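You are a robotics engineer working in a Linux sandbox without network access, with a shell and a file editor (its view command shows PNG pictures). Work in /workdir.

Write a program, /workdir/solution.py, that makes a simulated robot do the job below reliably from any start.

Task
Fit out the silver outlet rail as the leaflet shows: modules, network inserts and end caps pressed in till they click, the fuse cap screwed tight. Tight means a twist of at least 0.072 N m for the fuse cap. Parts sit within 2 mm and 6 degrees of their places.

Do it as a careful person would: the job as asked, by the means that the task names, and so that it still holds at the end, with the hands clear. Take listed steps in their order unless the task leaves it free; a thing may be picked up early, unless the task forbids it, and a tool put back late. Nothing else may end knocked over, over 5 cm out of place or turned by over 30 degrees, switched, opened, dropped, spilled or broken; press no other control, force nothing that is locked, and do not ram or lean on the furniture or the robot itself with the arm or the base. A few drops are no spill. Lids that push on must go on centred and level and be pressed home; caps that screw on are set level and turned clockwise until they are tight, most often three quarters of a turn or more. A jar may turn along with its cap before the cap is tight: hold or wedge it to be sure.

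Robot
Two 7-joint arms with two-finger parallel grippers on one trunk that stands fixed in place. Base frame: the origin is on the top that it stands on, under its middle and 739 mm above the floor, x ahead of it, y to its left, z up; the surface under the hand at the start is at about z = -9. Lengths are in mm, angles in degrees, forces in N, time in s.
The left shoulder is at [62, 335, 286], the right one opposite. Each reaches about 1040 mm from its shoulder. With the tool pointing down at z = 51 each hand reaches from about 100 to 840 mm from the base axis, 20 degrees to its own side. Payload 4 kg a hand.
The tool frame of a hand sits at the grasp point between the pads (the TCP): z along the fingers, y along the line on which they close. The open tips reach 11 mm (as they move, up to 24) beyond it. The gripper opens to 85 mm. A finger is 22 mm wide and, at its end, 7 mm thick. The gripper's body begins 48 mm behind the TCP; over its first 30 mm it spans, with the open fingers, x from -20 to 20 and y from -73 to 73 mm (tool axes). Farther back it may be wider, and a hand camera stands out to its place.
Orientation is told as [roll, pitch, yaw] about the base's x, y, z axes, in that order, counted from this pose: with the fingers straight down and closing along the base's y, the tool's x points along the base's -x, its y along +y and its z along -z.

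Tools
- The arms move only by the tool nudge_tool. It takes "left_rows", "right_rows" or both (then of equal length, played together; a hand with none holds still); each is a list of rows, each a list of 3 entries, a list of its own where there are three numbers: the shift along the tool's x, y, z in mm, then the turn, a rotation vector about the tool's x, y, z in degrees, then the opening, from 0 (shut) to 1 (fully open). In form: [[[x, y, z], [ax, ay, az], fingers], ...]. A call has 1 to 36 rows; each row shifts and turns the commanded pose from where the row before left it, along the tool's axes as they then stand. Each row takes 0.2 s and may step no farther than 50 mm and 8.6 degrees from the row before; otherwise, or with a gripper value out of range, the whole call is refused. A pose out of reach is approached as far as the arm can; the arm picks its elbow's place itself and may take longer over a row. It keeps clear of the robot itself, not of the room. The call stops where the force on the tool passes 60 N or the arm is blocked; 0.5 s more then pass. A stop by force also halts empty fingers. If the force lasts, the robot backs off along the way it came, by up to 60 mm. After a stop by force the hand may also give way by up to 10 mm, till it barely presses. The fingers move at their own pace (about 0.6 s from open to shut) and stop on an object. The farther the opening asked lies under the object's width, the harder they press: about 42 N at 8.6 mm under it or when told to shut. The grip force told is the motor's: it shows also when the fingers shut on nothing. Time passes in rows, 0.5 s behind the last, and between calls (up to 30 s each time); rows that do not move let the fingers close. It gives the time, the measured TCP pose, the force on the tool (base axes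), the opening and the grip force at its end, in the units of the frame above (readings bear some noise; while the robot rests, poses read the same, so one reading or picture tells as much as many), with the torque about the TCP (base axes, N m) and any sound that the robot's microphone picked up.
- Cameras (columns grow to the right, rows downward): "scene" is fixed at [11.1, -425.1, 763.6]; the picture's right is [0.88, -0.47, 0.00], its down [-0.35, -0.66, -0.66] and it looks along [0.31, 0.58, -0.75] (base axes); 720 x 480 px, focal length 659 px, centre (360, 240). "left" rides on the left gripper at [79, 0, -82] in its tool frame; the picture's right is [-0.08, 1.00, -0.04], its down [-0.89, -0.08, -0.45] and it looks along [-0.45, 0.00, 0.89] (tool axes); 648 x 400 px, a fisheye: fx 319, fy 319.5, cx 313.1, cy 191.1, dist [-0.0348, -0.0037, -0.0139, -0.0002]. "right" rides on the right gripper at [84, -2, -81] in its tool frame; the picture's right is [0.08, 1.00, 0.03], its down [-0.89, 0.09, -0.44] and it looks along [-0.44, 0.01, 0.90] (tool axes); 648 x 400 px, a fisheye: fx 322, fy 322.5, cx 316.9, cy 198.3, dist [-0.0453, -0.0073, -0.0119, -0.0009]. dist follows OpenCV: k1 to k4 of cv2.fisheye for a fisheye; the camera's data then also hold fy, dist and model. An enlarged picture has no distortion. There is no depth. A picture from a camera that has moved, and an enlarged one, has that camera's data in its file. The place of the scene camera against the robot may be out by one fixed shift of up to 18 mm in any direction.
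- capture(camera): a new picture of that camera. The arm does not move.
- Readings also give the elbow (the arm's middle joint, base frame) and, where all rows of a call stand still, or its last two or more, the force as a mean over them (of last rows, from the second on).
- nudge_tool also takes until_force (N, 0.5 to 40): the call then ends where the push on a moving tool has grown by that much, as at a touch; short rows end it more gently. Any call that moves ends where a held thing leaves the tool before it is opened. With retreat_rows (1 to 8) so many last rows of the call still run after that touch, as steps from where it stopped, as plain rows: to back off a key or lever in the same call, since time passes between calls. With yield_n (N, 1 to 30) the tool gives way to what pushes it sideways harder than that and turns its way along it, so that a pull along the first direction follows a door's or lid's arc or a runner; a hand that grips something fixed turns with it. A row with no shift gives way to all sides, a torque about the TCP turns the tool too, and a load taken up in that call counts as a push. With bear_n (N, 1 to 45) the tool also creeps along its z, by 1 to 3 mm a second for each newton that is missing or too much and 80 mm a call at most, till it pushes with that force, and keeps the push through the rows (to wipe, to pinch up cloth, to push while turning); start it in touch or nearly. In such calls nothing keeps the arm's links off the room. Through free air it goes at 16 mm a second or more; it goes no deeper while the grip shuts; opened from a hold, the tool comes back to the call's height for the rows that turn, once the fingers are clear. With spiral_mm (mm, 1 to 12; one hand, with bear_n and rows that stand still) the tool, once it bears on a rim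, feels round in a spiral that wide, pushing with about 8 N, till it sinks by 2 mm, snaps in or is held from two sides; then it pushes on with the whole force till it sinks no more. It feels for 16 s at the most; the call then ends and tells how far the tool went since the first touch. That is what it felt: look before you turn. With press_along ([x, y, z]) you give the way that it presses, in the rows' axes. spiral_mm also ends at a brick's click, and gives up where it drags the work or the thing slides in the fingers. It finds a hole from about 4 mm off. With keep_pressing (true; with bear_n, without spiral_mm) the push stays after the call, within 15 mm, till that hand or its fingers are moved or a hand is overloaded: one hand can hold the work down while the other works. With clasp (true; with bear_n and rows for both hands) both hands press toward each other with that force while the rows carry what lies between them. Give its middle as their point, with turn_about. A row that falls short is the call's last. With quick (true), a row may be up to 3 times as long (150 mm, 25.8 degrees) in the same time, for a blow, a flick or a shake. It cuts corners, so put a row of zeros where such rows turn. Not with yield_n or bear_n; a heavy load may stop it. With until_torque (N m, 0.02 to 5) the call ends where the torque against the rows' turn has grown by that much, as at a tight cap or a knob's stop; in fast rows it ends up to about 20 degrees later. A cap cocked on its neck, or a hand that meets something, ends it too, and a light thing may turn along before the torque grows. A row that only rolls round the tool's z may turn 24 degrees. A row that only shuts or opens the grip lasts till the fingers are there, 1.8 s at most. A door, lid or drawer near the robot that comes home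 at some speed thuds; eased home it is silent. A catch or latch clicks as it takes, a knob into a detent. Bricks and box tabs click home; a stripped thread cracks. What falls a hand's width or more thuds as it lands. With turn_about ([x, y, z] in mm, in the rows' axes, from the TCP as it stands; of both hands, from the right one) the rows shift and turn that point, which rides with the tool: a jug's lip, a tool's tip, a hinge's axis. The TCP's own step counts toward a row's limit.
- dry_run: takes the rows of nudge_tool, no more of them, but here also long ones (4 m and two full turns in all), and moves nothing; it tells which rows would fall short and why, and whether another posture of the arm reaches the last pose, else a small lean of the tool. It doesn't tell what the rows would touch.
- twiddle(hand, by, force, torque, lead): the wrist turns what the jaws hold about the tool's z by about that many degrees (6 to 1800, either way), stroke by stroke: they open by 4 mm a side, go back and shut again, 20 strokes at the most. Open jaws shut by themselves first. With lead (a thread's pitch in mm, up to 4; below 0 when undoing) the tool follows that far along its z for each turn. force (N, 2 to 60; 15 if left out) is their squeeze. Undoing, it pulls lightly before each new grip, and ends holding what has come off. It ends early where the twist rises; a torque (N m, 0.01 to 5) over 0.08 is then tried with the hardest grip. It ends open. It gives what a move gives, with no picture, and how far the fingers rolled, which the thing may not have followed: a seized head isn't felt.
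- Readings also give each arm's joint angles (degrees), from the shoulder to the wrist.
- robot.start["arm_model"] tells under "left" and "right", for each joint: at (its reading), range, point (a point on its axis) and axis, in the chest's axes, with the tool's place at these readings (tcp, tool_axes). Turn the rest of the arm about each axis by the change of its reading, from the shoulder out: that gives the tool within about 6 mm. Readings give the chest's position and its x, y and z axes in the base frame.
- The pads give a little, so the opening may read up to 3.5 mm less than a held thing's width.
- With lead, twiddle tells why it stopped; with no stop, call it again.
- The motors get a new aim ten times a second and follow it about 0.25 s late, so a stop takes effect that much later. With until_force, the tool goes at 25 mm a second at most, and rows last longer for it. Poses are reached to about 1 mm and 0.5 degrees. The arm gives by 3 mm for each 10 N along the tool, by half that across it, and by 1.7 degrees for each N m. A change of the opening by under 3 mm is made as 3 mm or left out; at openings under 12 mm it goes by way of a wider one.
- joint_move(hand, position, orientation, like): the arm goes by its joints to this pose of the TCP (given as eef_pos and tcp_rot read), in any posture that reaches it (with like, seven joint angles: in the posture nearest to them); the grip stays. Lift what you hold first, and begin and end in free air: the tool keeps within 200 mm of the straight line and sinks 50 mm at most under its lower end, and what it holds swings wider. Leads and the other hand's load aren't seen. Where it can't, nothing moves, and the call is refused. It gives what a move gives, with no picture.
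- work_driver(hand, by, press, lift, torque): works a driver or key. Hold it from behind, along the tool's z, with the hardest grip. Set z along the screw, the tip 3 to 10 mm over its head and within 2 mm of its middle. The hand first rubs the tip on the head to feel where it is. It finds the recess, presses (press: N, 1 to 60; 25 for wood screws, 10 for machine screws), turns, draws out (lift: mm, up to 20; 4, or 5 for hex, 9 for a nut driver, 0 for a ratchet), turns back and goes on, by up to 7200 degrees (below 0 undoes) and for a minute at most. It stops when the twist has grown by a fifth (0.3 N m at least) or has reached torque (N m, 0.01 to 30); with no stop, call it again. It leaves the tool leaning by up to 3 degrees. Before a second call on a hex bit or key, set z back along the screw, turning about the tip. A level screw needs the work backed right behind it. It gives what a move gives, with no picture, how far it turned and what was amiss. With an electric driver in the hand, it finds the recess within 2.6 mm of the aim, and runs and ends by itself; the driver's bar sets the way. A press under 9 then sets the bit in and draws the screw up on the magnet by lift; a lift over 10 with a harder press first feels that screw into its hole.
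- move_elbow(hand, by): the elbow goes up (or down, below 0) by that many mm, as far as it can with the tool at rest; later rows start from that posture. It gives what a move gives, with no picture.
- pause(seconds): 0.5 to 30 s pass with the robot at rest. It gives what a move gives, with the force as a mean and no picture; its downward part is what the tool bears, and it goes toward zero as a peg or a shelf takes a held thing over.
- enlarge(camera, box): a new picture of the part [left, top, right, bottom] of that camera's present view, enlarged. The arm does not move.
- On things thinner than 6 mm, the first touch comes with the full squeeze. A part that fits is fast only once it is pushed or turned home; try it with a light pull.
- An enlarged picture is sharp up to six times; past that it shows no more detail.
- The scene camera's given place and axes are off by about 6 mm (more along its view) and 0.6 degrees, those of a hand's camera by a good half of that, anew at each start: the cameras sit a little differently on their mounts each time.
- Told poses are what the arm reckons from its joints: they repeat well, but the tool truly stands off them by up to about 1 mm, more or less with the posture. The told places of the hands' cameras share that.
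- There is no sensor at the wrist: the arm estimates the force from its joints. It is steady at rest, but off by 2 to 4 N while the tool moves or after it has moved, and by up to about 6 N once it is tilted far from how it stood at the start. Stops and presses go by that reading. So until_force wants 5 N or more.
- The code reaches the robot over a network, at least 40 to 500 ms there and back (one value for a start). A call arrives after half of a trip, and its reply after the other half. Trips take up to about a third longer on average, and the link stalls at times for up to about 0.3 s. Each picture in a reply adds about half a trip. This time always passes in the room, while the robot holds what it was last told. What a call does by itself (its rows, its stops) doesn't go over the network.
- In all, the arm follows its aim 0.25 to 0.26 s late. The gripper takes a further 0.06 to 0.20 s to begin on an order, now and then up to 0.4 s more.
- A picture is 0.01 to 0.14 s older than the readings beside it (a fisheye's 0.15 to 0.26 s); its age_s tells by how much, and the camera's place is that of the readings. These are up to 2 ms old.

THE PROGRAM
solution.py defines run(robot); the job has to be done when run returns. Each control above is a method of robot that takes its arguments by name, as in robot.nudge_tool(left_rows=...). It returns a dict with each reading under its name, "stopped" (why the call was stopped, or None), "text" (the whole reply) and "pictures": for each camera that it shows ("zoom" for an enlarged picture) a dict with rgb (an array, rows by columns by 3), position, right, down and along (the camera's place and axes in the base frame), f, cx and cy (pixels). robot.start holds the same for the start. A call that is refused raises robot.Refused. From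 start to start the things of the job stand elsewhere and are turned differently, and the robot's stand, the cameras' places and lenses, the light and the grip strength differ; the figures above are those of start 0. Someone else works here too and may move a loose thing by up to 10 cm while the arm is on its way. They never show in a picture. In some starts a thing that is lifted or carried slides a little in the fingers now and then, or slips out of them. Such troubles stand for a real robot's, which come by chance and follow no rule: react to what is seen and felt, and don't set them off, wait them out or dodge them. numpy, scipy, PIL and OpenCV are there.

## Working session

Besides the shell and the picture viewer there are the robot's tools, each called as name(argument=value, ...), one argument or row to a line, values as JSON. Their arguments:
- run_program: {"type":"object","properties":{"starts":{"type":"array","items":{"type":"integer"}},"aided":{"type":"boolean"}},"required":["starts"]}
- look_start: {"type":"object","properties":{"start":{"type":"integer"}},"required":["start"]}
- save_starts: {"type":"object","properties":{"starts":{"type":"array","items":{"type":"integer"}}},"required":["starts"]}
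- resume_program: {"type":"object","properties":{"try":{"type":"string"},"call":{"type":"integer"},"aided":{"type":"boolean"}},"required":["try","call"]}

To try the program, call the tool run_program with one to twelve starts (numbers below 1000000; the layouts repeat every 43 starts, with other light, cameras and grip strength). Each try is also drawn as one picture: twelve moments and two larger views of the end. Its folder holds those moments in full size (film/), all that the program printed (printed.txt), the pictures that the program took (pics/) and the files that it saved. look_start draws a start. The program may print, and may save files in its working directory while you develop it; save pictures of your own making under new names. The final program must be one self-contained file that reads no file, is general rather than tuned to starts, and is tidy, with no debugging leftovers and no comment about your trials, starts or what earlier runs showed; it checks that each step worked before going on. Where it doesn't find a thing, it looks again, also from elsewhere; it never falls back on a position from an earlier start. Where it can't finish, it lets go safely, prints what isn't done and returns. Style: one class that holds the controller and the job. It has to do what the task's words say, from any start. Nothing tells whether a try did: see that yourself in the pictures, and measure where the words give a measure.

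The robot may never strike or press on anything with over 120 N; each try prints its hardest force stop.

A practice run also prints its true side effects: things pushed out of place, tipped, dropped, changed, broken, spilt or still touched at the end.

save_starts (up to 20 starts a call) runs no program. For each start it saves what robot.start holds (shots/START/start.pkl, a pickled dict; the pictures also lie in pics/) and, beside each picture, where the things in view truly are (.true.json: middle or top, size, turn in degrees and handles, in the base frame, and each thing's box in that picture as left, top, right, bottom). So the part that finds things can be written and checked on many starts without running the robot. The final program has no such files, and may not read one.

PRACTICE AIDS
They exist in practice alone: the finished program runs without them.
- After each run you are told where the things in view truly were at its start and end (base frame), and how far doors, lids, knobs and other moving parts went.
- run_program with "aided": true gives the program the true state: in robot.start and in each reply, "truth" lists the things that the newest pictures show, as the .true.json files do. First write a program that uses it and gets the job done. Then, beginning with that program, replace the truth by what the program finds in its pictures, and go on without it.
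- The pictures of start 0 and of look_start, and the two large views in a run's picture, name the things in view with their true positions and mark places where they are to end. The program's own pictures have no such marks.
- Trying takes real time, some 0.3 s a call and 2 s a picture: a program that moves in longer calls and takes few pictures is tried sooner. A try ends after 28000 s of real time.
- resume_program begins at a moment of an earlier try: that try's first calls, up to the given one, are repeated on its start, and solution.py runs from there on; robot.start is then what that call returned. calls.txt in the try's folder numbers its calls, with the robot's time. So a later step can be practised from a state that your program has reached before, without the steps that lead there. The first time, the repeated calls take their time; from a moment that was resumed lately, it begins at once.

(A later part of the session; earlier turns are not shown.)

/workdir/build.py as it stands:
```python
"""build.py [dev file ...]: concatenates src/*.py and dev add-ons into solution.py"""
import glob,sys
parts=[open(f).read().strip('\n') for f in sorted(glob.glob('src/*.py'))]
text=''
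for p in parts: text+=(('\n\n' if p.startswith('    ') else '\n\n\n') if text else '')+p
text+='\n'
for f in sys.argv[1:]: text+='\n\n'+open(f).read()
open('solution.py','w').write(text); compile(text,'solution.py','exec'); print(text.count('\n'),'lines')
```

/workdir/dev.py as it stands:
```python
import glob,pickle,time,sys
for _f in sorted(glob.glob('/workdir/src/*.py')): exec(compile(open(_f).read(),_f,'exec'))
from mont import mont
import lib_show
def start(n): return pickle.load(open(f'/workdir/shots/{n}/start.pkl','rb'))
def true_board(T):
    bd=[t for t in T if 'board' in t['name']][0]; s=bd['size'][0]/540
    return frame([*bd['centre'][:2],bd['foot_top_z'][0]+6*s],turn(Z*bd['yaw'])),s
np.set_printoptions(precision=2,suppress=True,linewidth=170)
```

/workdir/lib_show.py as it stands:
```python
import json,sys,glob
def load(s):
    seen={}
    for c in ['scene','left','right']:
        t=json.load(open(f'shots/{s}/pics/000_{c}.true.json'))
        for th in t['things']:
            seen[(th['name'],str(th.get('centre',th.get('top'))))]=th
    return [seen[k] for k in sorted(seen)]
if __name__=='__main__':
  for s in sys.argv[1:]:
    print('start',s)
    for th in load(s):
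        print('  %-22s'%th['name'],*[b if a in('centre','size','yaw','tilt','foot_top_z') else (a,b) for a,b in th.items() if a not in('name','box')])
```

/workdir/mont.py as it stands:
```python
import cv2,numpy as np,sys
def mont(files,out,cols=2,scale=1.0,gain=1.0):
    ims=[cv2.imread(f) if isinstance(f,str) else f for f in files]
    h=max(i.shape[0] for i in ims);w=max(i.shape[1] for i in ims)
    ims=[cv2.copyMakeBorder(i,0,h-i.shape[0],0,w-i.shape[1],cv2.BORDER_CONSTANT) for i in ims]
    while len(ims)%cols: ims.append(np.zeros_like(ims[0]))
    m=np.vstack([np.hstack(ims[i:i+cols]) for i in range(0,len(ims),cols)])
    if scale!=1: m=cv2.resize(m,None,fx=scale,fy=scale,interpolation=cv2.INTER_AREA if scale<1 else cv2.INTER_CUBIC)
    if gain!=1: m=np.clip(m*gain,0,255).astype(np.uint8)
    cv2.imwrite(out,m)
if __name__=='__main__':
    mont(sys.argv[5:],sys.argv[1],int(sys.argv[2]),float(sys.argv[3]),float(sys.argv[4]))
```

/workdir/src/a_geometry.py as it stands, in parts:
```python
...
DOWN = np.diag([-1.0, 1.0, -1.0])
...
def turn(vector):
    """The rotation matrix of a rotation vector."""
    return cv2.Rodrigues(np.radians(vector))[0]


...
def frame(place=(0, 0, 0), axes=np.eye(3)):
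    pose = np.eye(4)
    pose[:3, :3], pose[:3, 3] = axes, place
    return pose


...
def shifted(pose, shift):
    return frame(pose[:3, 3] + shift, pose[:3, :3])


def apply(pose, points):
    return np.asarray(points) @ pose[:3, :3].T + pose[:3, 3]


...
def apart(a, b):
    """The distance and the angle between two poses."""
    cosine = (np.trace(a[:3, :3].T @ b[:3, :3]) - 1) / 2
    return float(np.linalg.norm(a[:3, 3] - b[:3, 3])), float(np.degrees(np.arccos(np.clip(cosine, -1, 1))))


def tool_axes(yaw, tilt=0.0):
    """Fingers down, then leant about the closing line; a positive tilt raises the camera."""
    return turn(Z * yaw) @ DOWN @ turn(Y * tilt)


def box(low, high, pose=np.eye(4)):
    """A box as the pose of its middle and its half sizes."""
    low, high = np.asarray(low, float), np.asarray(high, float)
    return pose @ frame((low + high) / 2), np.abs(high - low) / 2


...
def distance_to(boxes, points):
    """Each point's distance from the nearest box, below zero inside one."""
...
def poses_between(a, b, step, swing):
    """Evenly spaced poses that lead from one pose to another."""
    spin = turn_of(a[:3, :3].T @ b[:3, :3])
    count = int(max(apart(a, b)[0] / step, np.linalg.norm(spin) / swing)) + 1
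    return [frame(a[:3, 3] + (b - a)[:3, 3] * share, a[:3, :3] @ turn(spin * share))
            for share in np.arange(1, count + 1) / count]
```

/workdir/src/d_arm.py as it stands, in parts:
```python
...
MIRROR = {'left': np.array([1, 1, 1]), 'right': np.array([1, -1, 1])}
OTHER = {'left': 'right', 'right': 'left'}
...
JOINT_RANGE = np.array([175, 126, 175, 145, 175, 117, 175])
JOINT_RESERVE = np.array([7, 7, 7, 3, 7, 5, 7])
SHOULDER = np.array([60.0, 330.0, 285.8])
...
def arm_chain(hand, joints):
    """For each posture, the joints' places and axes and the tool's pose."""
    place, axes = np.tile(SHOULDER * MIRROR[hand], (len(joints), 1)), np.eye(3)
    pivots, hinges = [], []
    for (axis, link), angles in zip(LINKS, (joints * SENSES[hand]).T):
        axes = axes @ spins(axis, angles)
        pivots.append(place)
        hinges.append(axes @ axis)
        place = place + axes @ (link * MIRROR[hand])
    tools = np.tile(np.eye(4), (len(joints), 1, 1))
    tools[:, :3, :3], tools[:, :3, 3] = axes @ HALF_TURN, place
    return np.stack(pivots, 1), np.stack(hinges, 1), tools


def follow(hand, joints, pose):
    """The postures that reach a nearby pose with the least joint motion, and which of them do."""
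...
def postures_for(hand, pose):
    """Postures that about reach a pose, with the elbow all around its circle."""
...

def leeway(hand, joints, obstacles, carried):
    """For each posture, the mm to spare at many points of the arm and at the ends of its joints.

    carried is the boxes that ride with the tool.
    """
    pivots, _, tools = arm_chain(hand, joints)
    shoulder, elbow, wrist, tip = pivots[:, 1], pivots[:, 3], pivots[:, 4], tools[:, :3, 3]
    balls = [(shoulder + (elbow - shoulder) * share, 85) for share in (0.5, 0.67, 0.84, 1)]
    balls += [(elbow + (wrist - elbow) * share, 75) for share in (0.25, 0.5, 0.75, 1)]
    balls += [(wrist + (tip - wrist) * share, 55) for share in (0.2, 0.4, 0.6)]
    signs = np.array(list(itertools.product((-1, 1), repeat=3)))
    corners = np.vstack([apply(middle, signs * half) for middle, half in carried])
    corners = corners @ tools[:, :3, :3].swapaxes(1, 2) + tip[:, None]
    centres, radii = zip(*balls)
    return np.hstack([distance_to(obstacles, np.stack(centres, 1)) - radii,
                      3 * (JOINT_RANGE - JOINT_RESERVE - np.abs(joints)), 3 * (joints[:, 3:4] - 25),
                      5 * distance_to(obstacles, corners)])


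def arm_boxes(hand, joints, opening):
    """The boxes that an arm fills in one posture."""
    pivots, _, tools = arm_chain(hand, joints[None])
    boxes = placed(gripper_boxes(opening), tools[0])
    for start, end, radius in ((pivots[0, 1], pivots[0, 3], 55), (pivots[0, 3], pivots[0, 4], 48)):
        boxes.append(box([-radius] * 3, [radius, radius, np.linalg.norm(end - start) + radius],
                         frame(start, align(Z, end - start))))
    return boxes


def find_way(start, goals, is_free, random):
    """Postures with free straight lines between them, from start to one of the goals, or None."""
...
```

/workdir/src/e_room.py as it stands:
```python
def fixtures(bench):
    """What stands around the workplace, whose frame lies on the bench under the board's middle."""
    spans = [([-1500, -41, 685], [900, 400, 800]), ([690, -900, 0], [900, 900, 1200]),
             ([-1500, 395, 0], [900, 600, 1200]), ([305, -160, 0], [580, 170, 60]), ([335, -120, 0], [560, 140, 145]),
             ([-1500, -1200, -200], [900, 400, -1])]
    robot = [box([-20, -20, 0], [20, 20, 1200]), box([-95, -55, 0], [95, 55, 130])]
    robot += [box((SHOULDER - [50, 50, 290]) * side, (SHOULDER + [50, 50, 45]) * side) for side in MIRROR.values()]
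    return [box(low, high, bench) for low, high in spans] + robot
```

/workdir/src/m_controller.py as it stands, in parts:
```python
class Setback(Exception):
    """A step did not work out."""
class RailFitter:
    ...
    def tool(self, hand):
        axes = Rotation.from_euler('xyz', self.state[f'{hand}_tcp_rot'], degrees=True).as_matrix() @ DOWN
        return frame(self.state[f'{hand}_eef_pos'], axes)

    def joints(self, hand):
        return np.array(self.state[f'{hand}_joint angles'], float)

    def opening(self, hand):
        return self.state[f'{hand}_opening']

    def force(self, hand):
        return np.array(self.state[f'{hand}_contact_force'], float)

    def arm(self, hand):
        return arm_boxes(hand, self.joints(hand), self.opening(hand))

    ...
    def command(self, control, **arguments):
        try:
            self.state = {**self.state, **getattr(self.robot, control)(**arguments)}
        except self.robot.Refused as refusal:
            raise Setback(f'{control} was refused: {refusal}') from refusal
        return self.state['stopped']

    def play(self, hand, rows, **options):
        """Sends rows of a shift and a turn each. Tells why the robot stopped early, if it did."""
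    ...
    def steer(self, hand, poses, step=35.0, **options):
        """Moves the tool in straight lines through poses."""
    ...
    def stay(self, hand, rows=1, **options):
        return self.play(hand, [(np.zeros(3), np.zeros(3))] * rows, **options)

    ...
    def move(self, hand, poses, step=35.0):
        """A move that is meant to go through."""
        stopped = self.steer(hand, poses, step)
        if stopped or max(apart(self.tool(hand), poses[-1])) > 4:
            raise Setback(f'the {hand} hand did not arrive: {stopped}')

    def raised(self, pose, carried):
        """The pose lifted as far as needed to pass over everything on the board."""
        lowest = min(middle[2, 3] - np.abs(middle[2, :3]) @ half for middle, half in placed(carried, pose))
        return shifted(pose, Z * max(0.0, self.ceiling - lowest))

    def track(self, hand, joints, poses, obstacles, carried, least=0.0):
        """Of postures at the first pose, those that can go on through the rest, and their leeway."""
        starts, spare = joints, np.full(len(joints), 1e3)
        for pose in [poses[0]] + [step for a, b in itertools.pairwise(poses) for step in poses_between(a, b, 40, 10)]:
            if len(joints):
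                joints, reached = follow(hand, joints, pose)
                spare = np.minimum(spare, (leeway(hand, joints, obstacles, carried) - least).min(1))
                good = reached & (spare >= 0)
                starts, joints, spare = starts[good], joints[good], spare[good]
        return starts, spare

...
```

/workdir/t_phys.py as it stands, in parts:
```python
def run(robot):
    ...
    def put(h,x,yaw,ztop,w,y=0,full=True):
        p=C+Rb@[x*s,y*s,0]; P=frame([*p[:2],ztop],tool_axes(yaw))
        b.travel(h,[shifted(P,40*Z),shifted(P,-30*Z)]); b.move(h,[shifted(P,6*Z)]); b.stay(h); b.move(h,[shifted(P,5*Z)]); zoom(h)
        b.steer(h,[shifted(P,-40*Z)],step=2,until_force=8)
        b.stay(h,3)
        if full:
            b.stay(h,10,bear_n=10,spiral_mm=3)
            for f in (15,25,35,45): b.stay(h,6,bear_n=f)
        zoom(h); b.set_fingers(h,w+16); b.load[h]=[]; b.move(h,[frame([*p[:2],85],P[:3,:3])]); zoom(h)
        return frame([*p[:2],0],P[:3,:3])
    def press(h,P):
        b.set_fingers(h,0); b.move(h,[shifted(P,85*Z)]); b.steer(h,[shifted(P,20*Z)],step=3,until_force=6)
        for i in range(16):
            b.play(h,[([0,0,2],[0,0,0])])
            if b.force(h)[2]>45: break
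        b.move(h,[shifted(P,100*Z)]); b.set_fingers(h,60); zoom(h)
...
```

```bash
cd /workdir && python - <<'EOF'
import re
s=open('src/d_arm.py').read()
a=s.index('def leeway'); b=s.index('def arm_boxes')
s=s[:a]+'''def leeway(hand, joints, obstacles, carried):
    """For each posture, what there is to spare around the arm, around the hand and in the joints.

    carried is the boxes that ride with the tool. The figures are scaled to be about as worrying
    as so many mm at the elbow.
    """
    pivots, _, tools = arm_chain(hand, joints)
    shoulder, elbow, wrist, tip = pivots[:, 1], pivots[:, 3], pivots[:, 4], tools[:, :3, 3]
    balls = [(elbow, 85), (wrist, 72)]
    balls += [(shoulder + (elbow - shoulder) * share, 68) for share in (0.4, 0.55, 0.7, 0.85)]
    balls += [(elbow + (wrist - elbow) * share, 64) for share in (0.2, 0.35, 0.5, 0.65, 0.8)]
    balls += [(wrist + (tip - wrist) * share, 55) for share in (0.2, 0.4, 0.6)]
    signs = np.array(list(itertools.product((-1, 1), repeat=3)))
    corners = np.vstack([apply(middle, signs * half) for middle, half in carried])
    corners = corners @ tools[:, :3, :3].swapaxes(1, 2) + tip[:, None]
    centres, radii = zip(*balls)
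    return np.column_stack([(distance_to(obstacles, np.stack(centres, 1)) - radii).min(1),
                            8 * distance_to(obstacles, corners).min(1),
                            3 * (JOINT_RANGE - JOINT_RESERVE - np.abs(joints)).min(1), 3 * (joints[:, 3] - 25)])


'''+s[b:]
open('src/d_arm.py','w').write(s)
s=open('src/m_controller.py').read()
a=s.index('    def track(')
s=s[:a]+'''    def gauge(self, hand, obstacles, carried):
        """A function that tells the leeway of postures. An arm that stands too close may draw away."""
        start = self.joints(hand)
        owed = np.minimum(leeway(hand, start[None], obstacles, carried), 0) - 3

        def spare(joints):
            least = np.minimum(owed + 0.5 * np.abs(joints - start)[:, :6].max(1, keepdims=True), 0)
            return (leeway(hand, joints, obstacles, carried) - least).min(1)

        return spare

    def postures(self, hand, poses, carried):
        """The postures in which an arm can go through poses, the handiest first."""
        joints, spare = track(hand, postures_for(hand, poses[0]), poses, self.gauge(hand, self.room, carried))
        effort = np.abs(joints - self.joints(hand)) @ [1, 1, 1, 1, 0.7, 0.7, 0.3]
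        return joints[np.argsort(effort + 600 * (joints[:, [1, 5]] < 0).sum(1) - 3 * spare.clip(0, 30))]

    def travel(self, hand, poses):
        """Goes through free air to the first pose, in a posture that also suits the later ones."""
        carried, obstacles = self.carried(hand), self.room + self.arm(OTHER[hand])
        here = self.tool(hand)
        above = self.raised(here, carried)
        route = [above] + [self.raised(pose, carried) for pose in poses_between(above, poses[0], 34, 7.9)]
        if len(track(hand, self.joints(hand)[None], [here] + route + poses, self.gauge(hand, obstacles, carried))[0]):
            self.move(hand, route)
            return
        if apart(here, above)[0] > 1:
            self.move(hand, [above])
        spare = self.gauge(hand, obstacles + [box([-900, -1200, -50], [1200, 1200, self.ceiling - 3])], carried)
        goals = self.postures(hand, route[-1:] + poses, carried)
        way = len(goals) and find_way(self.joints(hand), goals, lambda joints: spare(joints) >= 0, self.random)
        if not way:
            raise Setback(f'the {hand} arm finds no way')
        for a, b in itertools.pairwise(way):
            stages = np.linspace(a, b, int(np.abs(b - a)[:6].max() / 45) + 2)[1:]
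            for joints, pose in zip(stages, arm_chain(hand, stages)[2]):
                angles = Rotation.from_matrix(pose[:3, :3] @ DOWN).as_euler('xyz', degrees=True)
                if self.command('joint_move', hand=hand, position=pose[:3, 3].tolist(),
                                orientation=angles.tolist(), like=joints.tolist()):
                    raise Setback(f'the {hand} arm was stopped: {self.state["stopped"]}')
'''
open('src/m_controller.py','w').write(s)
s=open('src/d_arm.py').read()
a=s.index('def arm_boxes')
s=s[:a]+'''def track(hand, joints, poses, gauge):
    """Of postures about at the first pose, those that can go on through the rest, and their leeway."""
    starts, spare = None, np.full(len(joints), 1e3)
    for pose in [poses[0]] + [step for a, b in itertools.pairwise(poses) for step in poses_between(a, b, 40, 10)]:
        if len(joints) == 0:
            return joints, spare
        joints, reached = follow(hand, joints, pose)
        spare = np.minimum(spare, gauge(joints))
        good = reached & (spare >= 0)
        starts, joints, spare = (joints if starts is None else starts)[good], joints[good], spare[good]
    return starts, spare


'''+s[a:]
open('src/d_arm.py','w').write(s)
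EOF
sed -i 's/-41, 685\]/-41, 705]/' src/e_room.py
cat > fake.py <<'EOF'
from dev import *
class Fake:
    class Refused(Exception): pass
    def __init__(s,n):
        s.start=start(n); s.q={h:np.array(s.start[h+'_joint angles']) for h in MIRROR}; s.op=dict.fromkeys(MIRROR,85.); s.t=0; s.calls=[]
    def reply(s):
        r={'stopped':None,'text':'','time':s.t}
        for h in MIRROR:
            T=arm_chain(h,s.q[h][None])[2][0]
            r.update({h+'_eef_pos':T[:3,3].tolist(),h+'_tcp_rot':Rotation.from_matrix(T[:3,:3]@DOWN).as_euler('xyz',degrees=True).tolist(),h+'_joint angles':s.q[h].tolist(),h+'_opening':s.op[h],h+'_contact_force':[0,0,0]})
        return r
    def nudge_tool(s,left_rows=None,right_rows=None,**k):
        h='left' if left_rows else 'right'; T=arm_chain(h,s.q[h][None])[2][0]
        for a,b,c in left_rows or right_rows:
            T=T@frame(a,turn(np.array(b))); s.q[h]=follow(h,s.q[h][None],T)[0][0]; s.op[h]=c*85; s.t+=.2
        s.calls.append('n'); return s.reply()
    def joint_move(s,hand,position,orientation,like):
        s.t+=1+abs(s.q[hand]-like).max()/20; s.q[hand]=np.array(like); s.calls.append('j'); return s.reply()
def true_room(n):
    T=lib_show.load(n); B,s=true_board(T); L=[t for t in T if 'leaflet' in t['name']]
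    room=fixtures(shifted(B,-6*s*Z))
    if L: room+=[box([-210,-5,0],[210,100,320],frame([*L[0]['centre'][:2],B[2,3]-6*s],turn(Z*L[0]['yaw']))@frame([0,-96,0],turn(X*-33)))]
    return room,B,s
EOF
python - <<'EOF'
from fake import *
for n in range(43):
    f=Fake(n); b=RailFitter(f); b.room,B,s=true_room(n); b.ceiling=60; out=[]
    for h,x in (('left',-500),('right',480)):
        t=time.time(); f.calls=[]; f.t=0
        p=apply(B,[x,180,230]); d=p-SHOULDER*MIRROR[h]
        try: b.travel(h,[frame(p,tool_axes(np.degrees(np.arctan2(d[1],d[0]))+60))]); r=''.join(f.calls)
        except Setback as e: r='FAIL'
        out.append('%s %.1fs t%.0f q2 %.0f'%(r,time.time()-t,f.t,f.q[h][1]))
    print(n,*out,end=' | ' if n%2==0 else '\n')
EOF
```

```text
0 FAIL 0.0s t0 q2 16 FAIL 0.0s t0 q2 -45 | 1 FAIL 0.0s t0 q2 44 FAIL 0.0s t0 q2 18
2 FAIL 0.0s t0 q2 36 FAIL 0.0s t0 q2 34 | 3 FAIL 0.0s t0 q2 40 FAIL 0.0s t0 q2 48
4 FAIL 0.0s t0 q2 27 FAIL 0.0s t0 q2 42 | 5 FAIL 0.0s t0 q2 38 FAIL 0.0s t0 q2 38
6 FAIL 0.0s t0 q2 18 FAIL 0.0s t0 q2 37 | 7 FAIL 0.0s t0 q2 36 FAIL 0.0s t0 q2 16
8 FAIL 0.0s t0 q2 28 FAIL 0.0s t0 q2 43 | 9 FAIL 0.0s t0 q2 43 FAIL 0.0s t0 q2 26
10 FAIL 0.0s t0 q2 40 FAIL 0.0s t0 q2 22 | 11 FAIL 0.0s t0 q2 25 FAIL 0.0s t0 q2 36
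12 FAIL 0.0s t0 q2 55 FAIL 0.0s t0 q2 30 | 13 FAIL 0.0s t0 q2 18 FAIL 0.0s t0 q2 18
14 FAIL 0.0s t0 q2 44 FAIL 0.0s t0 q2 -39 | 15 FAIL 0.0s t0 q2 -40 FAIL 0.0s t0 q2 20
16 FAIL 0.0s t0 q2 38 FAIL 0.0s t0 q2 18 | 17 FAIL 0.0s t0 q2 -48 FAIL 0.0s t0 q2 33
18 FAIL 0.0s t0 q2 16 FAIL 0.0s t0 q2 38 | 19 FAIL 0.0s t0 q2 28 FAIL 0.0s t0 q2 28
20 FAIL 0.0s t0 q2 38 FAIL 0.0s t0 q2 37 | 21 FAIL 0.0s t0 q2 41 FAIL 0.0s t0 q2 41
22 FAIL 0.0s t0 q2 43 FAIL 0.0s t0 q2 -51 | 23 FAIL 0.0s t0 q2 23 FAIL 0.0s t0 q2 32
24 FAIL 0.0s t0 q2 32 FAIL 0.0s t0 q2 -52 | 25 FAIL 0.0s t0 q2 49 FAIL 0.0s t0 q2 -4
26 FAIL 0.0s t0 q2 19 FAIL 0.0s t0 q2 -31 | 27 FAIL 0.0s t0 q2 28 FAIL 0.0s t0 q2 12
28 FAIL 0.0s t0 q2 32 FAIL 0.0s t0 q2 41 | 29 FAIL 0.0s t0 q2 20 FAIL 0.0s t0 q2 -41
30 FAIL 0.0s t0 q2 20 FAIL 0.0s t0 q2 -42 | 31 FAIL 0.0s t0 q2 35 FAIL 0.0s t0 q2 29
32 FAIL 0.0s t0 q2 38 FAIL 0.0s t0 q2 42 | 33 FAIL 0.0s t0 q2 37 FAIL 0.0s t0 q2 -43
34 FAIL 0.0s t0 q2 40 FAIL 0.0s t0 q2 -50 | 35 FAIL 0.0s t0 q2 19 FAIL 0.0s t0 q2 36
36 FAIL 0.0s t0 q2 28 FAIL 0.0s t0 q2 14 | 37 FAIL 0.0s t0 q2 37 FAIL 0.0s t0 q2 40
38 FAIL 0.0s t0 q2 40 FAIL 0.0s t0 q2 33 | 39 FAIL 0.0s t0 q2 40 FAIL 0.0s t0 q2 -36
40 FAIL 0.0s t0 q2 35 FAIL 0.0s t0 q2 38 | 41 FAIL 0.0s t0 q2 38 FAIL 0.0s t0 q2 -22
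42 FAIL 0.0s t0 q2 37 FAIL 0.0s t0 q2 -41 | 
```

```bash
cd /workdir && python - <<'EOF'
from fake import *
f=Fake(0); b=RailFitter(f); b.room,B,s=true_room(0); h='left'
P=frame([330,520,220],tool_axes(40))
q=postures_for(h,P); print(q[[5,30,50,80]], arm_chain(h,q[[5,30,50,80]])[2][:,:3,3])
q,r=follow(h,q,P); print(r.mean())
print(leeway(h,q[:22:3],b.room,b.carried(h)))
EOF
```

```text
[[ -94.74   41.65  -97.44  113.97   42.56   77.    123.16]
 [ -91.34   20.85  -72.81  113.97 -157.26  -61.59  -31.62]
 [  84.43  -34.68   89.07  113.97   36.99   71.    130.65]
 [-155.4   -27.69  -96.81  113.97  149.6   -65.79   31.24]] [[317.37 509.44 228.44]
 [322.25 508.39 224.35]
 [342.56 510.65 227.28]
 [334.69 503.21 214.09]]
0.045454545454545456
[[  41.31 1207.44    4.81  264.88]
 [  27.39 1208.48   70.63  264.43]
 [  31.41 1205.33   86.02  264.98]
 [  29.64 1220.75   33.72  263.27]
 [  -9.74 1222.49   -6.97  271.17]
 [ -26.08 1220.41   75.54  275.46]
 [  34.45 1211.07   58.15  273.84]
 [  43.03 1208.6   -13.77  272.82]]
```

```bash
cd /workdir && sed -i 's/return np.stack(pivots, 1), np.stack(hinges, 1), tools/return np.stack(pivots, 1), np.stack(hinges, 1) * SENSES[hand][:, None], tools/' src/d_arm.py && cat > t_park.py <<'EOF'
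from fake import *
for n in range(43):
    f=Fake(n); b=RailFitter(f); b.room,B,s=true_room(n); b.ceiling=60; out=[]
    for h,x in (('left',-500),('right',480)):
        t=time.time(); f.calls=[]; f.t=0
        p=apply(B,[x,180,230]); d=p-SHOULDER*MIRROR[h]
        try: b.travel(h,[frame(p,tool_axes(np.degrees(np.arctan2(d[1],d[0]))+60))]); r=''.join(f.calls)
        except Setback as e: r='FAIL'
        out.append('%s %.1fs t%.0f q2 %.0f'%(r,time.time()-t,f.t,f.q[h][1]))
    print(n,*out,end=' | ' if n%2==0 else '\n')
EOF
python t_park.py; python build.py trace.py t_phys.py
```

```text
0 jjjjj 1.2s t11 q2 -53 j 0.2s t14 q2 -41 | 1 n 0.0s t2 q2 60 jjjjj 0.4s t14 q2 -41
2 n 0.0s t3 q2 44 j 0.0s t15 q2 37 | 3 j 0.0s t3 q2 47 jjjjjj 3.0s t18 q2 43
4 jjj 0.6s t7 q2 40 n 0.0s t1 q2 48 | 5 jj 0.0s t5 q2 47 j 0.0s t15 q2 40
6 n 0.0s t2 q2 39 jj 0.6s t17 q2 36 | 7 jjj 0.0s t8 q2 50 j 0.0s t15 q2 41
8 jjjj 0.6s t8 q2 38 n 0.0s t1 q2 42 | 9 jj 0.0s t6 q2 44 jjj 0.6s t7 q2 37
10 jjj 0.0s t8 q2 45 n 0.0s t1 q2 46 | 11 jjjj 1.7s t11 q2 42 j 0.0s t4 q2 46
12 n 0.0s t2 q2 52 n 0.0s t1 q2 39 | 13 n 0.0s t3 q2 38 jjj 0.9s t18 q2 36
14 jjj 0.0s t8 q2 43 jjjjj 1.2s t13 q2 38 | 15 j 0.2s t3 q2 -53 n 0.0s t2 q2 54
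16 jjj 0.0s t8 q2 63 jjjj 0.5s t12 q2 35 | 17 n 0.0s t3 q2 -41 j 0.0s t15 q2 40
18 n 0.0s t3 q2 41 jjjjjj 1.9s t17 q2 42 | 19 jj 0.1s t6 q2 41 jj 0.5s t5 q2 48
20 jj 0.0s t5 q2 45 j 0.0s t14 q2 37 | 21 jj 0.0s t5 q2 42 j 0.0s t15 q2 43
22 jjjj 0.5s t11 q2 50 j 0.2s t16 q2 -48 | 23 jjjjj 1.2s t11 q2 -52 j 0.0s t4 q2 50
24 jjjj 0.8s t12 q2 48 j 0.2s t17 q2 -39 | 25 jj 0.0s t6 q2 44 jjjjjj 1.5s t16 q2 -48
26 jjjjj 1.1s t18 q2 -43 j 0.3s t15 q2 -57 | 27 jjjj 0.5s t8 q2 41 jjjjjj 1.1s t15 q2 -38
28 jjj 0.9s t8 q2 38 j 0.0s t16 q2 43 | 29 j 0.0s t3 q2 53 j 0.2s t14 q2 -41
30 jjjj 1.0s t9 q2 38 j 0.2s t14 q2 -41 | 31 jjj 0.0s t8 q2 44 n 0.0s t1 q2 33
32 jjj 0.0s t9 q2 50 n 0.0s t1 q2 41 | 33 jj 0.0s t5 q2 42 jjjjj 1.8s t13 q2 45
34 jjj 0.0s t8 q2 47 j 0.3s t17 q2 -55 | 35 jjjj 1.9s t10 q2 43 j 0.0s t4 q2 43
36 n 0.0s t2 q2 48 jjjjjj 0.4s t22 q2 -43 | 37 jj 0.0s t6 q2 51 j 0.0s t16 q2 43
38 jj 0.0s t5 q2 40 j 0.0s t15 q2 37 | 39 jjj 0.0s t8 q2 50 j 0.2s t16 q2 -48
40 n 0.0s t2 q2 53 jjjj 0.4s t14 q2 42 | 41 jjj 0.0s t8 q2 48 n 0.0s t2 q2 41
42 jjj 0.0s t8 q2 48 jjjjj 1.0s t12 q2 41 | 704 lines
```

run_program(
  starts=[0],
  aided=true,
)

```text
start 0: the program crashed; ended at 69 s after 27 calls; force stops 0; side effects: the hand isn't clear of pw data; picture: runs/014_start0/film.png
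truly, at the start (base frame, mm): black switch module middle [307.0, 76.0, 13.0], turned -56.0 degrees; grey fuse module middle [411.0, 278.0, 10.0], turned -119.0 degrees; white mains module middle [357.0, 2.0, 12.0], turned -73.0 degrees; white mains module middle [422.0, 11.0, 11.0], turned 135.0 degrees; red backup module middle [349.0, 286.0, 12.0], turned -137.0 degrees; green charger module middle [297.0, -63.0, 12.0], turned -88.0 degrees; yellow video module middle [343.0, 174.0, 12.0], turned -54.0 degrees; teal data module middle [383.0, 102.0, 12.0], turned -171.0 degrees; fuse cap middle [441.0, -68.0, 3.0], turned 81.0 degrees; network insert middle [349.0, -108.0, 3.0], turned -55.0 degrees; blue end cap middle [291.0, 221.0, 5.0], turned -13.0 degrees; network insert middle [281.0, -166.0, 3.0], turned -160.0 degrees; blue end cap middle [401.0, -143.0, 16.0], turned 90.0 degrees; outlet rail leaflet middle [570.0, 167.0, 123.0], turned -83.0 degrees; outlet kit board middle [292.0, 45.0, -1.0], turned -86.0 degrees; outlet rail middle [221.0, 41.0, 12.0], turned -86.0 degrees
truly, at the end (base frame, mm): black switch module middle [307.0, 76.0, 13.0], turned -56.0 degrees; grey fuse module middle [412.0, 278.0, 10.0], turned -119.0 degrees; white mains module middle [357.0, 2.0, 12.0], turned -73.0 degrees; white mains module middle [422.0, 11.0, 11.0], turned 135.0 degrees; red backup module middle [349.0, 286.0, 12.0], turned -137.0 degrees; green charger module middle [297.0, -63.0, 12.0], turned -88.0 degrees; yellow video module middle [343.0, 174.0, 12.0], turned -54.0 degrees; teal data module middle [227.0, -78.0, 23.0], turned -86.0 degrees; fuse cap middle [441.0, -68.0, 3.0], turned 81.0 degrees; network insert middle [349.0, -108.0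, 3.0], turned -60.0 degrees; blue end cap middle [291.0, 221.0, 5.0], turned -14.0 degrees; network insert middle [281.0, -166.0, 3.0], turned -160.0 degrees; blue end cap middle [401.0, -142.0, 16.0], turned 90.0 degrees; outlet rail middle [220.0, 41.0, 12.0], turned -87.0 degrees; outlet kit board middle [292.0, 46.0, -1.0], turned -87.0 degrees; teal t-shirt middle [298.0, -371.0, 32.0], its own corners (two of the hem, then the upper outer ends) [[436.0, -406.0, -8.0], [298.0, -390.0, -8.0], [379.0, -289.0, -7.0], [372.0, -445.0, -9.0]], the middle of its top edge [157.0, -370.0, 0.0], 13% lying open
Traceback (most recent call last):
  File "solution.py", line 693, in run
    press('right',put('right',127.5,94,38+32,49))
                  ~~~^^^^^^^^^^^^^^^^^^^^^^^^^^^
  File "solution.py", line 683, in put
    zoom(h); b.set_fingers(h,w+16); b.load[h]=[]; b.move(h,[frame([*p[:2],85],P[:3,:3])]); zoom(h)
                                                  ~~~~~~^^^^^^^^^^^^^^^^^^^^^^^^^^^^^^^^^
  File "solution.py", line 592, in move
    raise Setback(f'the {hand} hand did not arrive: {stopped}')
<run_path>.Setback: the right hand did not arrive: None
```

```bash
cd /workdir && cut -c1-330 $(ls -d runs/*_start0 | tail -1)/log.txt
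```

```text
#1 3s travel<run joint l [338.9, 373.0, 308.6] [5.5, -8.3, 32.2] F [0.7, -2.1, -0.5] op 85.3 q [ 32  -8  27 114  14  70 138] dq 1 
#2 5s travel<run joint l [336.4, 460.1, 310.1] [-0.3, -10.3, 38.1] F [-0.7, -1.1, 1.5] op 85.3 q [ 57 -22  58 115  26  70 135] dq 0 
#3 8s travel<run joint l [330.1, 520.1, 220.0] [0.1, 0.0, 40.0] F [-0.3, -0.8, 0.2] op 85.3 q [ 82 -37  87 116  39  71 130] dq 2 
#4 9s set_fingers<pick nudge r rows=1 [425.2, -176.0, 306.5] [0.0, -0.1, 0.0] F [0.1, -0.1, 0.0] op 65.2 
#5 12s travel<pick joint r [398.7, -199.2, 287.2] [2.1, 5.3, -8.6] F [0.8, 0.9, -0.2] op 65.2 q [142 -44  82  99  38  89 107] dq 1 
#6 14s travel<pick joint r [248.8, -355.9, 286.2] [-23.7, 3.0, -43.1] F [-0.4, 1.8, -1.8] op 65.2 q [113 -26  78 116  25  95  92] dq 1 
#7 18s travel<pick joint r [201.5, 1.4, 227.4] [-0.6, 7.0, 21.8] F [0.7, -0.9, 0.5] op 65.2 q [ 86  17  30 104 -13  68 150] dq 5 
#8 20s travel<pick joint r [383.6, 102.5, 107.7] [0.1, -0.1, 9.2] F [-0.2, -0.2, 1.4] op 65.2 q [ 70  44  30  84 -24  58 155] dq 5 
#9 22s move<pick nudge r rows=2 [383.3, 102.0, 38.0] [-0.2, 0.0, 8.8] F [-0.3, -1.1, 0.2] op 65.2 
#10 23s set_fingers<pick nudge r rows=1 [383.0, 101.6, 38.3] [-0.2, 0.0, 8.8] F [-0.7, -1.0, 0.0] op 49.1 
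#11 24s move<travel nudge r rows=2 [383.5, 101.0, 108.1] [-0.2, 0.0, 8.8] F [-0.8, -1.1, -1.5] op 49.1 
#12 32s travel<put joint r [314.0, 19.7, 115.8] [0.9, 0.4, -128.9] F [0.1, -1.2, -0.7] op 49.1 q [ 77  32  33 106 -22  47  18] dq 2 
#13 40s travel<put joint r [229.7, -78.8, 109.9] [-0.1, 0.0, 94.2] F [-0.5, -0.4, -1.0] op 49.1 q [  87   21   40  130  -23   36 -116] dq 0 
#14 41s move<put nudge r rows=1 [229.1, -78.9, 75.8] [-0.1, -0.1, 93.7] F [-0.4, -1.1, 0.7] op 49.1 
#15 42s put<run nudge r rows=1 [229.1, -78.9, 76.1] [-0.1, -0.1, 93.7] F [-0.4, -0.9, 0.7] op 49.1 
#16 43s move<put nudge r rows=1 [229.1, -78.8, 75.2] [0.2, 0.4, 94.3] F [-0.6, -1.2, -0.3] op 49.1 
#18 47s put<run nudge r rows=23 until_force=8 [229.0, -79.6, 55.9] [0.0, 0.0, 94.2] F [0.1, -0.4, 0.9] op 49.1 ["stopped in row 12 (right hand): the force on the tool changed by as much as was asked; the commanded pose now lies on the row's line, as far along as the tool got"]
#19 49s put<run nudge r rows=3 [229.0, -79.6, 55.9] [0.0, 0.0, 94.2] F [0.1, -0.3, 0.3] op 49.1 
#20 57s put<run nudge r rows=10 bear_n=10 spiral_mm=3 [226.3, -79.5, 55.3] [-1.2, -0.4, 93.6] F [-0.5, -0.3, 1.1] op 49.1 ['the right tool went since the first touch: [-2.7, 0.2, -0.5]', 'stopped in row 10 (right hand): it sank and bears again, or is held from two sides; the commanded pose is now the measured one']
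#21 59s put<run nudge r rows=6 bear_n=15 [226.8, -79.2, 50.1] [-1.0, -0.4, 93.6] F [-1.3, -1.5, 9.0] op 49.1 ['heard: snap']
#22 61s put<run nudge r rows=6 bear_n=25 [227.2, -78.9, 49.6] [-0.4, -0.1, 93.6] F [-2.3, -1.8, 24.5] op 49.1 
#23 63s put<run nudge r rows=6 bear_n=35 [227.4, -78.9, 49.7] [-0.3, -0.3, 93.6] F [-3.3, -3.4, 36.3] op 49.1 
#24 65s put<run nudge r rows=6 bear_n=45 [227.5, -78.9, 49.6] [-0.4, -0.5, 93.6] F [-3.4, -4.5, 44.3] op 49.1 
#26 68s set_fingers<put nudge r rows=1 [227.4, -79.3, 49.6] [-0.3, -0.5, 93.6] F [-0.8, -0.4, -0.2] op 65.2 
#27 69s move<put nudge r rows=2 [228.1, -79.5, 70.1] [-0.5, 0.1, 94.0] F [-0.7, -0.8, -1.6] op 65.2 
```

```bash
cd /workdir && python - <<'EOF'
s=open('src/m_controller.py').read()
s=s.replace("""        stopped = self.steer(hand, poses, step)
        if stopped or max""","""        stopped = self.steer(hand, poses, step)
        if not stopped and max(apart(self.tool(hand), poses[-1])) > 2:
            stopped = self.steer(hand, poses[-1:], step)
        if stopped or max""")
open('src/m_controller.py','w').write(s)
s=open('t_phys.py').read()
s=s.replace("""            b.stay(h,10,bear_n=10,spiral_mm=3)
            for f in (15,25,35,45): b.stay(h,6,bear_n=f)
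""","""            for f in (8,10,12,15,45): b.stay(h,6,bear_n=f)
            b.stay(h,2); b.play(h,[([0,0,-4],[0,0,0])]); b.play(h,[([0,0,-b.force(h)[2]*.3],[0,0,0])])
""")
open('t_phys.py','w').write(s)
EOF
python build.py trace.py t_phys.py
```

```text
706 lines
```

run_program(
  starts=[0],
  aided=true,
)

```text
start 0: the program crashed; ended at 92 s after 51 calls; force stops 0; side effects: pw end is still touched; picture: runs/015_start0/film.png
truly, at the start (base frame, mm): black switch module middle [307.0, 76.0, 13.0], turned -56.0 degrees; grey fuse module middle [411.0, 278.0, 10.0], turned -119.0 degrees; white mains module middle [357.0, 2.0, 12.0], turned -73.0 degrees; white mains module middle [422.0, 11.0, 11.0], turned 135.0 degrees; red backup module middle [349.0, 286.0, 12.0], turned -137.0 degrees; green charger module middle [297.0, -63.0, 12.0], turned -88.0 degrees; yellow video module middle [343.0, 174.0, 12.0], turned -54.0 degrees; teal data module middle [383.0, 102.0, 12.0], turned -171.0 degrees; fuse cap middle [441.0, -68.0, 3.0], turned 81.0 degrees; network insert middle [349.0, -108.0, 3.0], turned -55.0 degrees; blue end cap middle [291.0, 221.0, 5.0], turned -13.0 degrees; network insert middle [281.0, -166.0, 3.0], turned -160.0 degrees; blue end cap middle [401.0, -143.0, 16.0], turned 90.0 degrees; outlet rail leaflet middle [570.0, 167.0, 123.0], turned -83.0 degrees; outlet kit board middle [292.0, 45.0, -1.0], turned -86.0 degrees; outlet rail middle [221.0, 41.0, 12.0], turned -86.0 degrees
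truly, at the end (base frame, mm): black switch module middle [308.0, 76.0, 13.0], turned -56.0 degrees; grey fuse module middle [412.0, 278.0, 10.0], turned -119.0 degrees; white mains module middle [357.0, 2.0, 12.0], turned -73.0 degrees; white mains module middle [422.0, 12.0, 11.0], turned 135.0 degrees; red backup module middle [349.0, 286.0, 12.0], turned -137.0 degrees; green charger module middle [297.0, -63.0, 12.0], turned -88.0 degrees; yellow video module middle [343.0, 174.0, 12.0], turned -54.0 degrees; teal data module middle [229.0, -78.0, 23.0], turned -86.0 degrees; fuse cap middle [441.0, -68.0, 3.0], turned 81.0 degrees; network insert middle [349.0, -108.0, 3.0], turned -60.0 degrees; blue end cap middle [292.0, 221.0, 5.0], turned -14.0 degrees; network insert middle [282.0, -166.0, 3.0], turned -160.0 degrees; blue end cap middle [401.0, -142.0, 82.0], turned 90.0 degrees; outlet kit board middle [292.0, 46.0, -1.0], turned -86.0 degrees; teal t-shirt middle [298.0, -371.0, 32.0], its own corners (two of the hem, then the upper outer ends) [[436.0, -406.0, -8.0], [298.0, -390.0, -8.0], [379.0, -289.0, -7.0], [372.0, -445.0, -9.0]], the middle of its top edge [157.0, -370.0, 0.0], 13% lying open; outlet rail middle [222.0, 42.0, 12.0], turned -86.0 degrees
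Traceback (most recent call last):
  File "solution.py", line 697, in run
    press('right',put('right',161.8,94,41+23,49,full=False))
                  ~~~^^^^^^^^^^^^^^^^^^^^^^^^^^^^^^^^^^^^^^
  File "solution.py", line 679, in put
    b.travel(h,[shifted(P,40*Z),shifted(P,-30*Z)]); b.move(h,[shifted(P,6*Z)]); b.stay(h); b.move(h,[shifted(P,5*Z)]); zoom(h)
    ~~~~~~~~^^^^^^^^^^^^^^^^^^^^^^^^^^^^^^^^^^^^^^
  File "solution.py", line 633, in travel
    raise Setback(f'the {hand} arm finds no way')
<run_path>.Setback: the right arm finds no way
```

```bash
cd /workdir && cut -c1-230 $(ls -d runs/*_start0 | tail -1)/log.txt | tail -n +17 | grep -v "travel"
```

```text
#18 47s put<run nudge r rows=23 until_force=8 [229.2, -78.9, 57.0] [0.1, -0.1, 94.1] F [0.3, -0.2, 0.6] op 48.9 ["stopped in row 12 (right hand): the force on the tool changed by as much as was asked; the commanded pose now lies o
#19 49s put<run nudge r rows=3 [229.1, -78.9, 57.0] [0.1, -0.1, 94.1] F [0.3, -0.2, 0.1] op 48.9 
#20 51s put<run nudge r rows=6 bear_n=8 [229.2, -79.0, 56.8] [0.1, -0.2, 94.1] F [-0.3, -1.2, 6.6] op 48.9 
#21 53s put<run nudge r rows=6 bear_n=10 [229.2, -79.0, 56.2] [0.1, -0.2, 94.1] F [-0.8, -1.7, 11.0] op 48.9 
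#22 55s put<run nudge r rows=6 bear_n=12 [229.2, -79.0, 56.1] [0.1, -0.2, 94.1] F [-0.9, -1.9, 12.0] op 48.9 
#23 57s put<run nudge r rows=6 bear_n=15 [229.3, -78.7, 51.4] [0.2, -0.1, 94.1] F [-0.8, -1.5, 6.9] op 48.9 ['heard: snap']
#24 59s put<run nudge r rows=6 bear_n=45 [229.4, -78.8, 50.8] [0.1, -0.1, 94.1] F [-4.0, -5.8, 44.5] op 48.9 
#25 60s put<run nudge r rows=2 [229.4, -78.7, 50.8] [0.1, -0.1, 94.0] F [-4.1, -5.8, 44.5] op 48.9 
#26 61s put<run nudge r rows=1 [229.2, -79.0, 50.6] [0.2, -0.2, 94.0] F [-5.5, -4.3, 36.2] op 48.9 
#27 62s put<run nudge r rows=1 [229.4, -79.1, 50.7] [0.1, -0.2, 94.1] F [-2.5, -0.6, 4.3] op 48.9 
#29 64s set_fingers<put nudge r rows=1 [229.4, -79.1, 50.6] [0.1, -0.2, 94.1] F [-0.5, -0.5, 0.4] op 65.2 
#30 65s move<put nudge r rows=1 [229.4, -78.9, 84.8] [0.0, 0.4, 94.1] F [-0.3, -1.1, -1.5] op 65.2 
#32 68s set_fingers<press nudge r rows=1 [229.5, -78.7, 84.4] [0.0, 0.5, 94.1] F [-0.5, -1.1, -1.5] op 0.0 
#33 68s move<press nudge r rows=1 [229.4, -78.6, 85.3] [0.1, -0.2, 94.0] F [-0.8, -1.3, -1.3] op 0.0 
#34 71s press<run nudge r rows=22 until_force=6 [229.4, -78.8, 62.5] [0.2, -0.1, 94.1] F [0.1, -1.2, 2.1] op 0.0 ["stopped in row 9 (right hand): the force on the tool changed by as much as was asked; the commanded pose now lies o
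#35 72s press<run nudge r rows=1 [229.4, -78.5, 62.5] [0.1, -0.2, 94.1] F [-0.2, -1.6, 6.9] op 0.0 
#36 73s press<run nudge r rows=1 [229.4, -78.5, 62.4] [0.2, -0.1, 94.1] F [-0.9, -2.6, 13.3] op 0.0 
#37 74s press<run nudge r rows=1 [229.4, -78.5, 62.4] [0.2, -0.1, 94.1] F [-1.5, -3.2, 19.1] op 0.0 
#38 75s press<run nudge r rows=1 [229.4, -78.5, 62.4] [0.2, -0.2, 94.1] F [-2.1, -4.0, 25.1] op 0.0 
#39 76s press<run nudge r rows=1 [229.5, -78.5, 62.4] [0.2, -0.2, 94.1] F [-2.8, -4.7, 30.9] op 0.0 
#40 78s press<run nudge r rows=1 [229.5, -78.4, 62.3] [0.2, -0.2, 94.1] F [-3.4, -5.4, 36.7] op 0.0 
#41 78s press<run nudge r rows=1 [229.5, -78.4, 62.3] [0.2, -0.2, 94.0] F [-3.9, -5.8, 42.8] op 0.0 
#42 80s press<run nudge r rows=1 [229.5, -78.3, 62.3] [0.2, -0.2, 94.0] F [-4.5, -6.5, 48.6] op 0.0 
#43 81s move<press nudge r rows=2 [229.0, -79.1, 84.8] [-0.2, -0.1, 94.0] F [-0.3, -0.5, -2.0] op 0.0 
#44 82s move<press nudge r rows=1 [229.9, -79.0, 99.5] [-0.2, 0.0, 94.0] F [-0.1, -0.2, -1.1] op 0.0 
#45 84s set_fingers<press nudge r rows=1 [229.9, -79.3, 99.3] [0.0, 0.4, 94.0] F [0.4, -0.3, -0.7] op 60.3 
#47 86s set_fingers<pick nudge r rows=1 [229.8, -79.3, 99.3] [0.0, 0.4, 94.0] F [0.5, -0.2, -0.8] op 65.7 
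#49 89s move<pick nudge r rows=2 [400.4, -143.4, 41.8] [0.0, -0.1, 90.3] F [-1.1, -0.5, 0.4] op 65.7 
#50 91s set_fingers<pick nudge r rows=1 [400.3, -143.1, 41.5] [-0.4, 0.0, 90.3] F [-1.3, -1.0, -0.3] op 49.1 
```

```bash
cd /workdir && grep travel runs/015_start0/log.txt | tail -4 | cut -c1-200; python - <<'EOF'
from fake import *
f=Fake(0); b=RailFitter(f); b.room,B,s=true_room(0); h='right'; b.ceiling=60
f.q['left']=np.array([82,-37,87,116,39,71,130.]); f.q[h]=np.array([87,21,40,130,-23,36,-116.]); f.op[h]=49; b.state=f.reply(); b.asked[h]=49
P=frame([401,-143,41],tool_axes(90)); b.travel(h,[shifted(P,70*Z),P]); b.move(h,[P]); print(f.q[h]); b.load[h]=[box([-20,-25,0],[20,25,48])]
P=frame([232,-111,64],tool_axes(94))
g=b.postures(h,[shifted(P,44*Z),shifted(P,-30*Z)],b.carried(h)); print(g)
q,r=follow(h,postures_for(h,P),P); print(np.hstack([q,leeway(h,q,b.room,b.carried(h)),r[:,None]])[:22:2])
EOF
```

```text
#12 33s travel<put joint r [313.8, 19.8, 115.2] [1.0, 0.9, -128.9] F [-0.2, -0.9, -0.7] op 48.9 q [ 79  33  35 107 -24  47  20] dq 1 
#13 41s travel<put joint r [229.1, -78.4, 109.9] [-0.1, 0.0, 94.2] F [-0.7, -0.3, -0.3] op 48.9 q [  87   21   39  130  -23   35 -116] dq 0 
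#48 88s move<travel nudge r rows=7 [401.5, -143.3, 110.3] [0.3, -0.2, 89.7] F [-1.1, -1.3, 0.1] op 65.7 
#51 92s move<travel nudge r rows=2 [400.3, -143.1, 108.5] [-0.5, -0.1, 90.3] F [0.1, -0.7, -1.6] op 49.1 
[ 50.62  38.1   31.25 117.92 -35.53  33.42 -84.3 ]
[]
[[ 100.3    87.46  115.46  137.67  -68.94  104.85  -45.27  -63.86  208.     12.98  338.02    1.  ]
 [ 104.26   73.04  102.81  137.77  -69.27   85.79  -51.34  -75.03  208.     12.7   338.3     1.  ]
 [ 105.03   58.05   89.7   137.78  -67.45   66.74  -58.03  -82.59  208.     12.65  338.35    1.  ]
 [ 101.19   43.36   73.69  137.7   -62.25   48.13  -67.36  -64.76  208.     12.91  338.09    1.  ]
 [  88.7    30.86   50.12  137.36  -49.22   31.32  -84.2    19.44  208.     13.92  337.08    1.  ]
 [  60.69   24.28   11.58  136.43  -13.78   20.27 -123.14   34.43  208.     16.71  334.29    1.  ]
 [  27.34   28.36  -31.77  135.27   36.95   24.58 -176.3   -34.26  208.    -24.9   330.81    1.  ]
 [   9.48   40.07  -59.87  134.75   60.42   39.81  158.16   -0.38  208.     21.76  329.24    1.  ]
 [   3.07   54.24  -77.47  134.59   69.73   57.61  146.34   33.73  208.     22.23  328.77    1.  ]
 [   2.34   69.05  -91.14  134.57   74.     76.25  138.81   39.91  208.     22.28  328.72    1.  ]
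 [   5.29   83.67 -103.88  134.64   75.7    95.29  132.64   49.1   208.     22.07  328.93    1.  ]]
```

```bash
cd /workdir && python - <<'EOF'
s=open('t_phys.py').read()
s=s.replace("shifted(P,-30*Z)]); b.move","shifted(P,-15*Z)]); b.move")
s=s.replace("b.play(h,[([0,0,2],[0,0,0])])\n            if b.force(h)[2]>45: break","b.play(h,[([0,0,1.5],[0,0,0])])\n            if b.force(h)[2]>20: break")
open('t_phys.py','w').write(s)
EOF
python build.py trace.py t_phys.py
```

```text
706 lines
```

run_program(
  starts=[0],
  aided=true,
)

```text
start 0: the program crashed; ended at 132 s after 77 calls; force stops 0; side effects: none; picture: runs/016_start0/film.png
truly, at the start (base frame, mm): black switch module middle [307.0, 76.0, 13.0], turned -56.0 degrees; grey fuse module middle [411.0, 278.0, 10.0], turned -119.0 degrees; white mains module middle [357.0, 2.0, 12.0], turned -73.0 degrees; white mains module middle [422.0, 11.0, 11.0], turned 135.0 degrees; red backup module middle [349.0, 286.0, 12.0], turned -137.0 degrees; green charger module middle [297.0, -63.0, 12.0], turned -88.0 degrees; yellow video module middle [343.0, 174.0, 12.0], turned -54.0 degrees; teal data module middle [383.0, 102.0, 12.0], turned -171.0 degrees; fuse cap middle [441.0, -68.0, 3.0], turned 81.0 degrees; network insert middle [349.0, -108.0, 3.0], turned -55.0 degrees; blue end cap middle [291.0, 221.0, 5.0], turned -13.0 degrees; network insert middle [281.0, -166.0, 3.0], turned -160.0 degrees; blue end cap middle [401.0, -143.0, 16.0], turned 90.0 degrees; outlet rail leaflet middle [570.0, 167.0, 123.0], turned -83.0 degrees; outlet kit board middle [292.0, 45.0, -1.0], turned -86.0 degrees; outlet rail middle [221.0, 41.0, 12.0], turned -86.0 degrees
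truly, at the end (base frame, mm): black switch module middle [308.0, 76.0, 13.0], turned -56.0 degrees; grey fuse module middle [417.0, 275.0, 9.0], turned -119.0 degrees; white mains module middle [357.0, 2.0, 12.0], turned -73.0 degrees; white mains module middle [422.0, 12.0, 11.0], turned 135.0 degrees; red backup module middle [348.0, 285.0, 12.0], turned -135.0 degrees; green charger module middle [297.0, -63.0, 12.0], turned -88.0 degrees; yellow video module middle [343.0, 174.0, 12.0], turned -54.0 degrees; teal data module middle [229.0, -79.0, 23.0], turned -86.0 degrees; fuse cap middle [441.0, -68.0, 3.0], turned 81.0 degrees; network insert middle [349.0, -108.0, 3.0], turned -62.0 degrees; blue end cap middle [292.0, 221.0, 5.0], turned -14.0 degrees; network insert middle [282.0, -166.0, 3.0], turned -160.0 degrees; blue end cap middle [231.0, -111.0, 21.0], turned 94.0 degrees; outlet rail leaflet middle [570.0, 167.0, 123.0], turned -83.0 degrees; teal t-shirt middle [298.0, -371.0, 32.0], its own corners (two of the hem, then the upper outer ends) [[436.0, -406.0, -8.0], [298.0, -390.0, -8.0], [379.0, -289.0, -7.0], [372.0, -445.0, -9.0]], the middle of its top edge [157.0, -370.0, 0.0], 13% lying open; outlet kit board middle [292.0, 46.0, -1.0], turned -86.0 degrees
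Traceback (most recent call last):
  File "solution.py", line 700, in run
    P=put('left',-105,-86,38+32,49,full=False); press('left',P)
  File "solution.py", line 679, in put
    b.travel(h,[shifted(P,40*Z),shifted(P,-15*Z)]); b.move(h,[shifted(P,6*Z)]); b.stay(h); b.move(h,[shifted(P,5*Z)]); zoom(h)
    ~~~~~~~~^^^^^^^^^^^^^^^^^^^^^^^^^^^^^^^^^^^^^^
  File "solution.py", line 628, in travel
    self.move(hand, [above])
    ~~~~~~~~~^^^^^^^^^^^^^^^
  File "solution.py", line 594, in move
    raise Setback(f'the {hand} hand did not arrive: {stopped}')
<run_path>.Setback: the left hand did not arrive: stopped in row 2 (left hand): the held thing left the tool; the commanded pose is now the measured one
```

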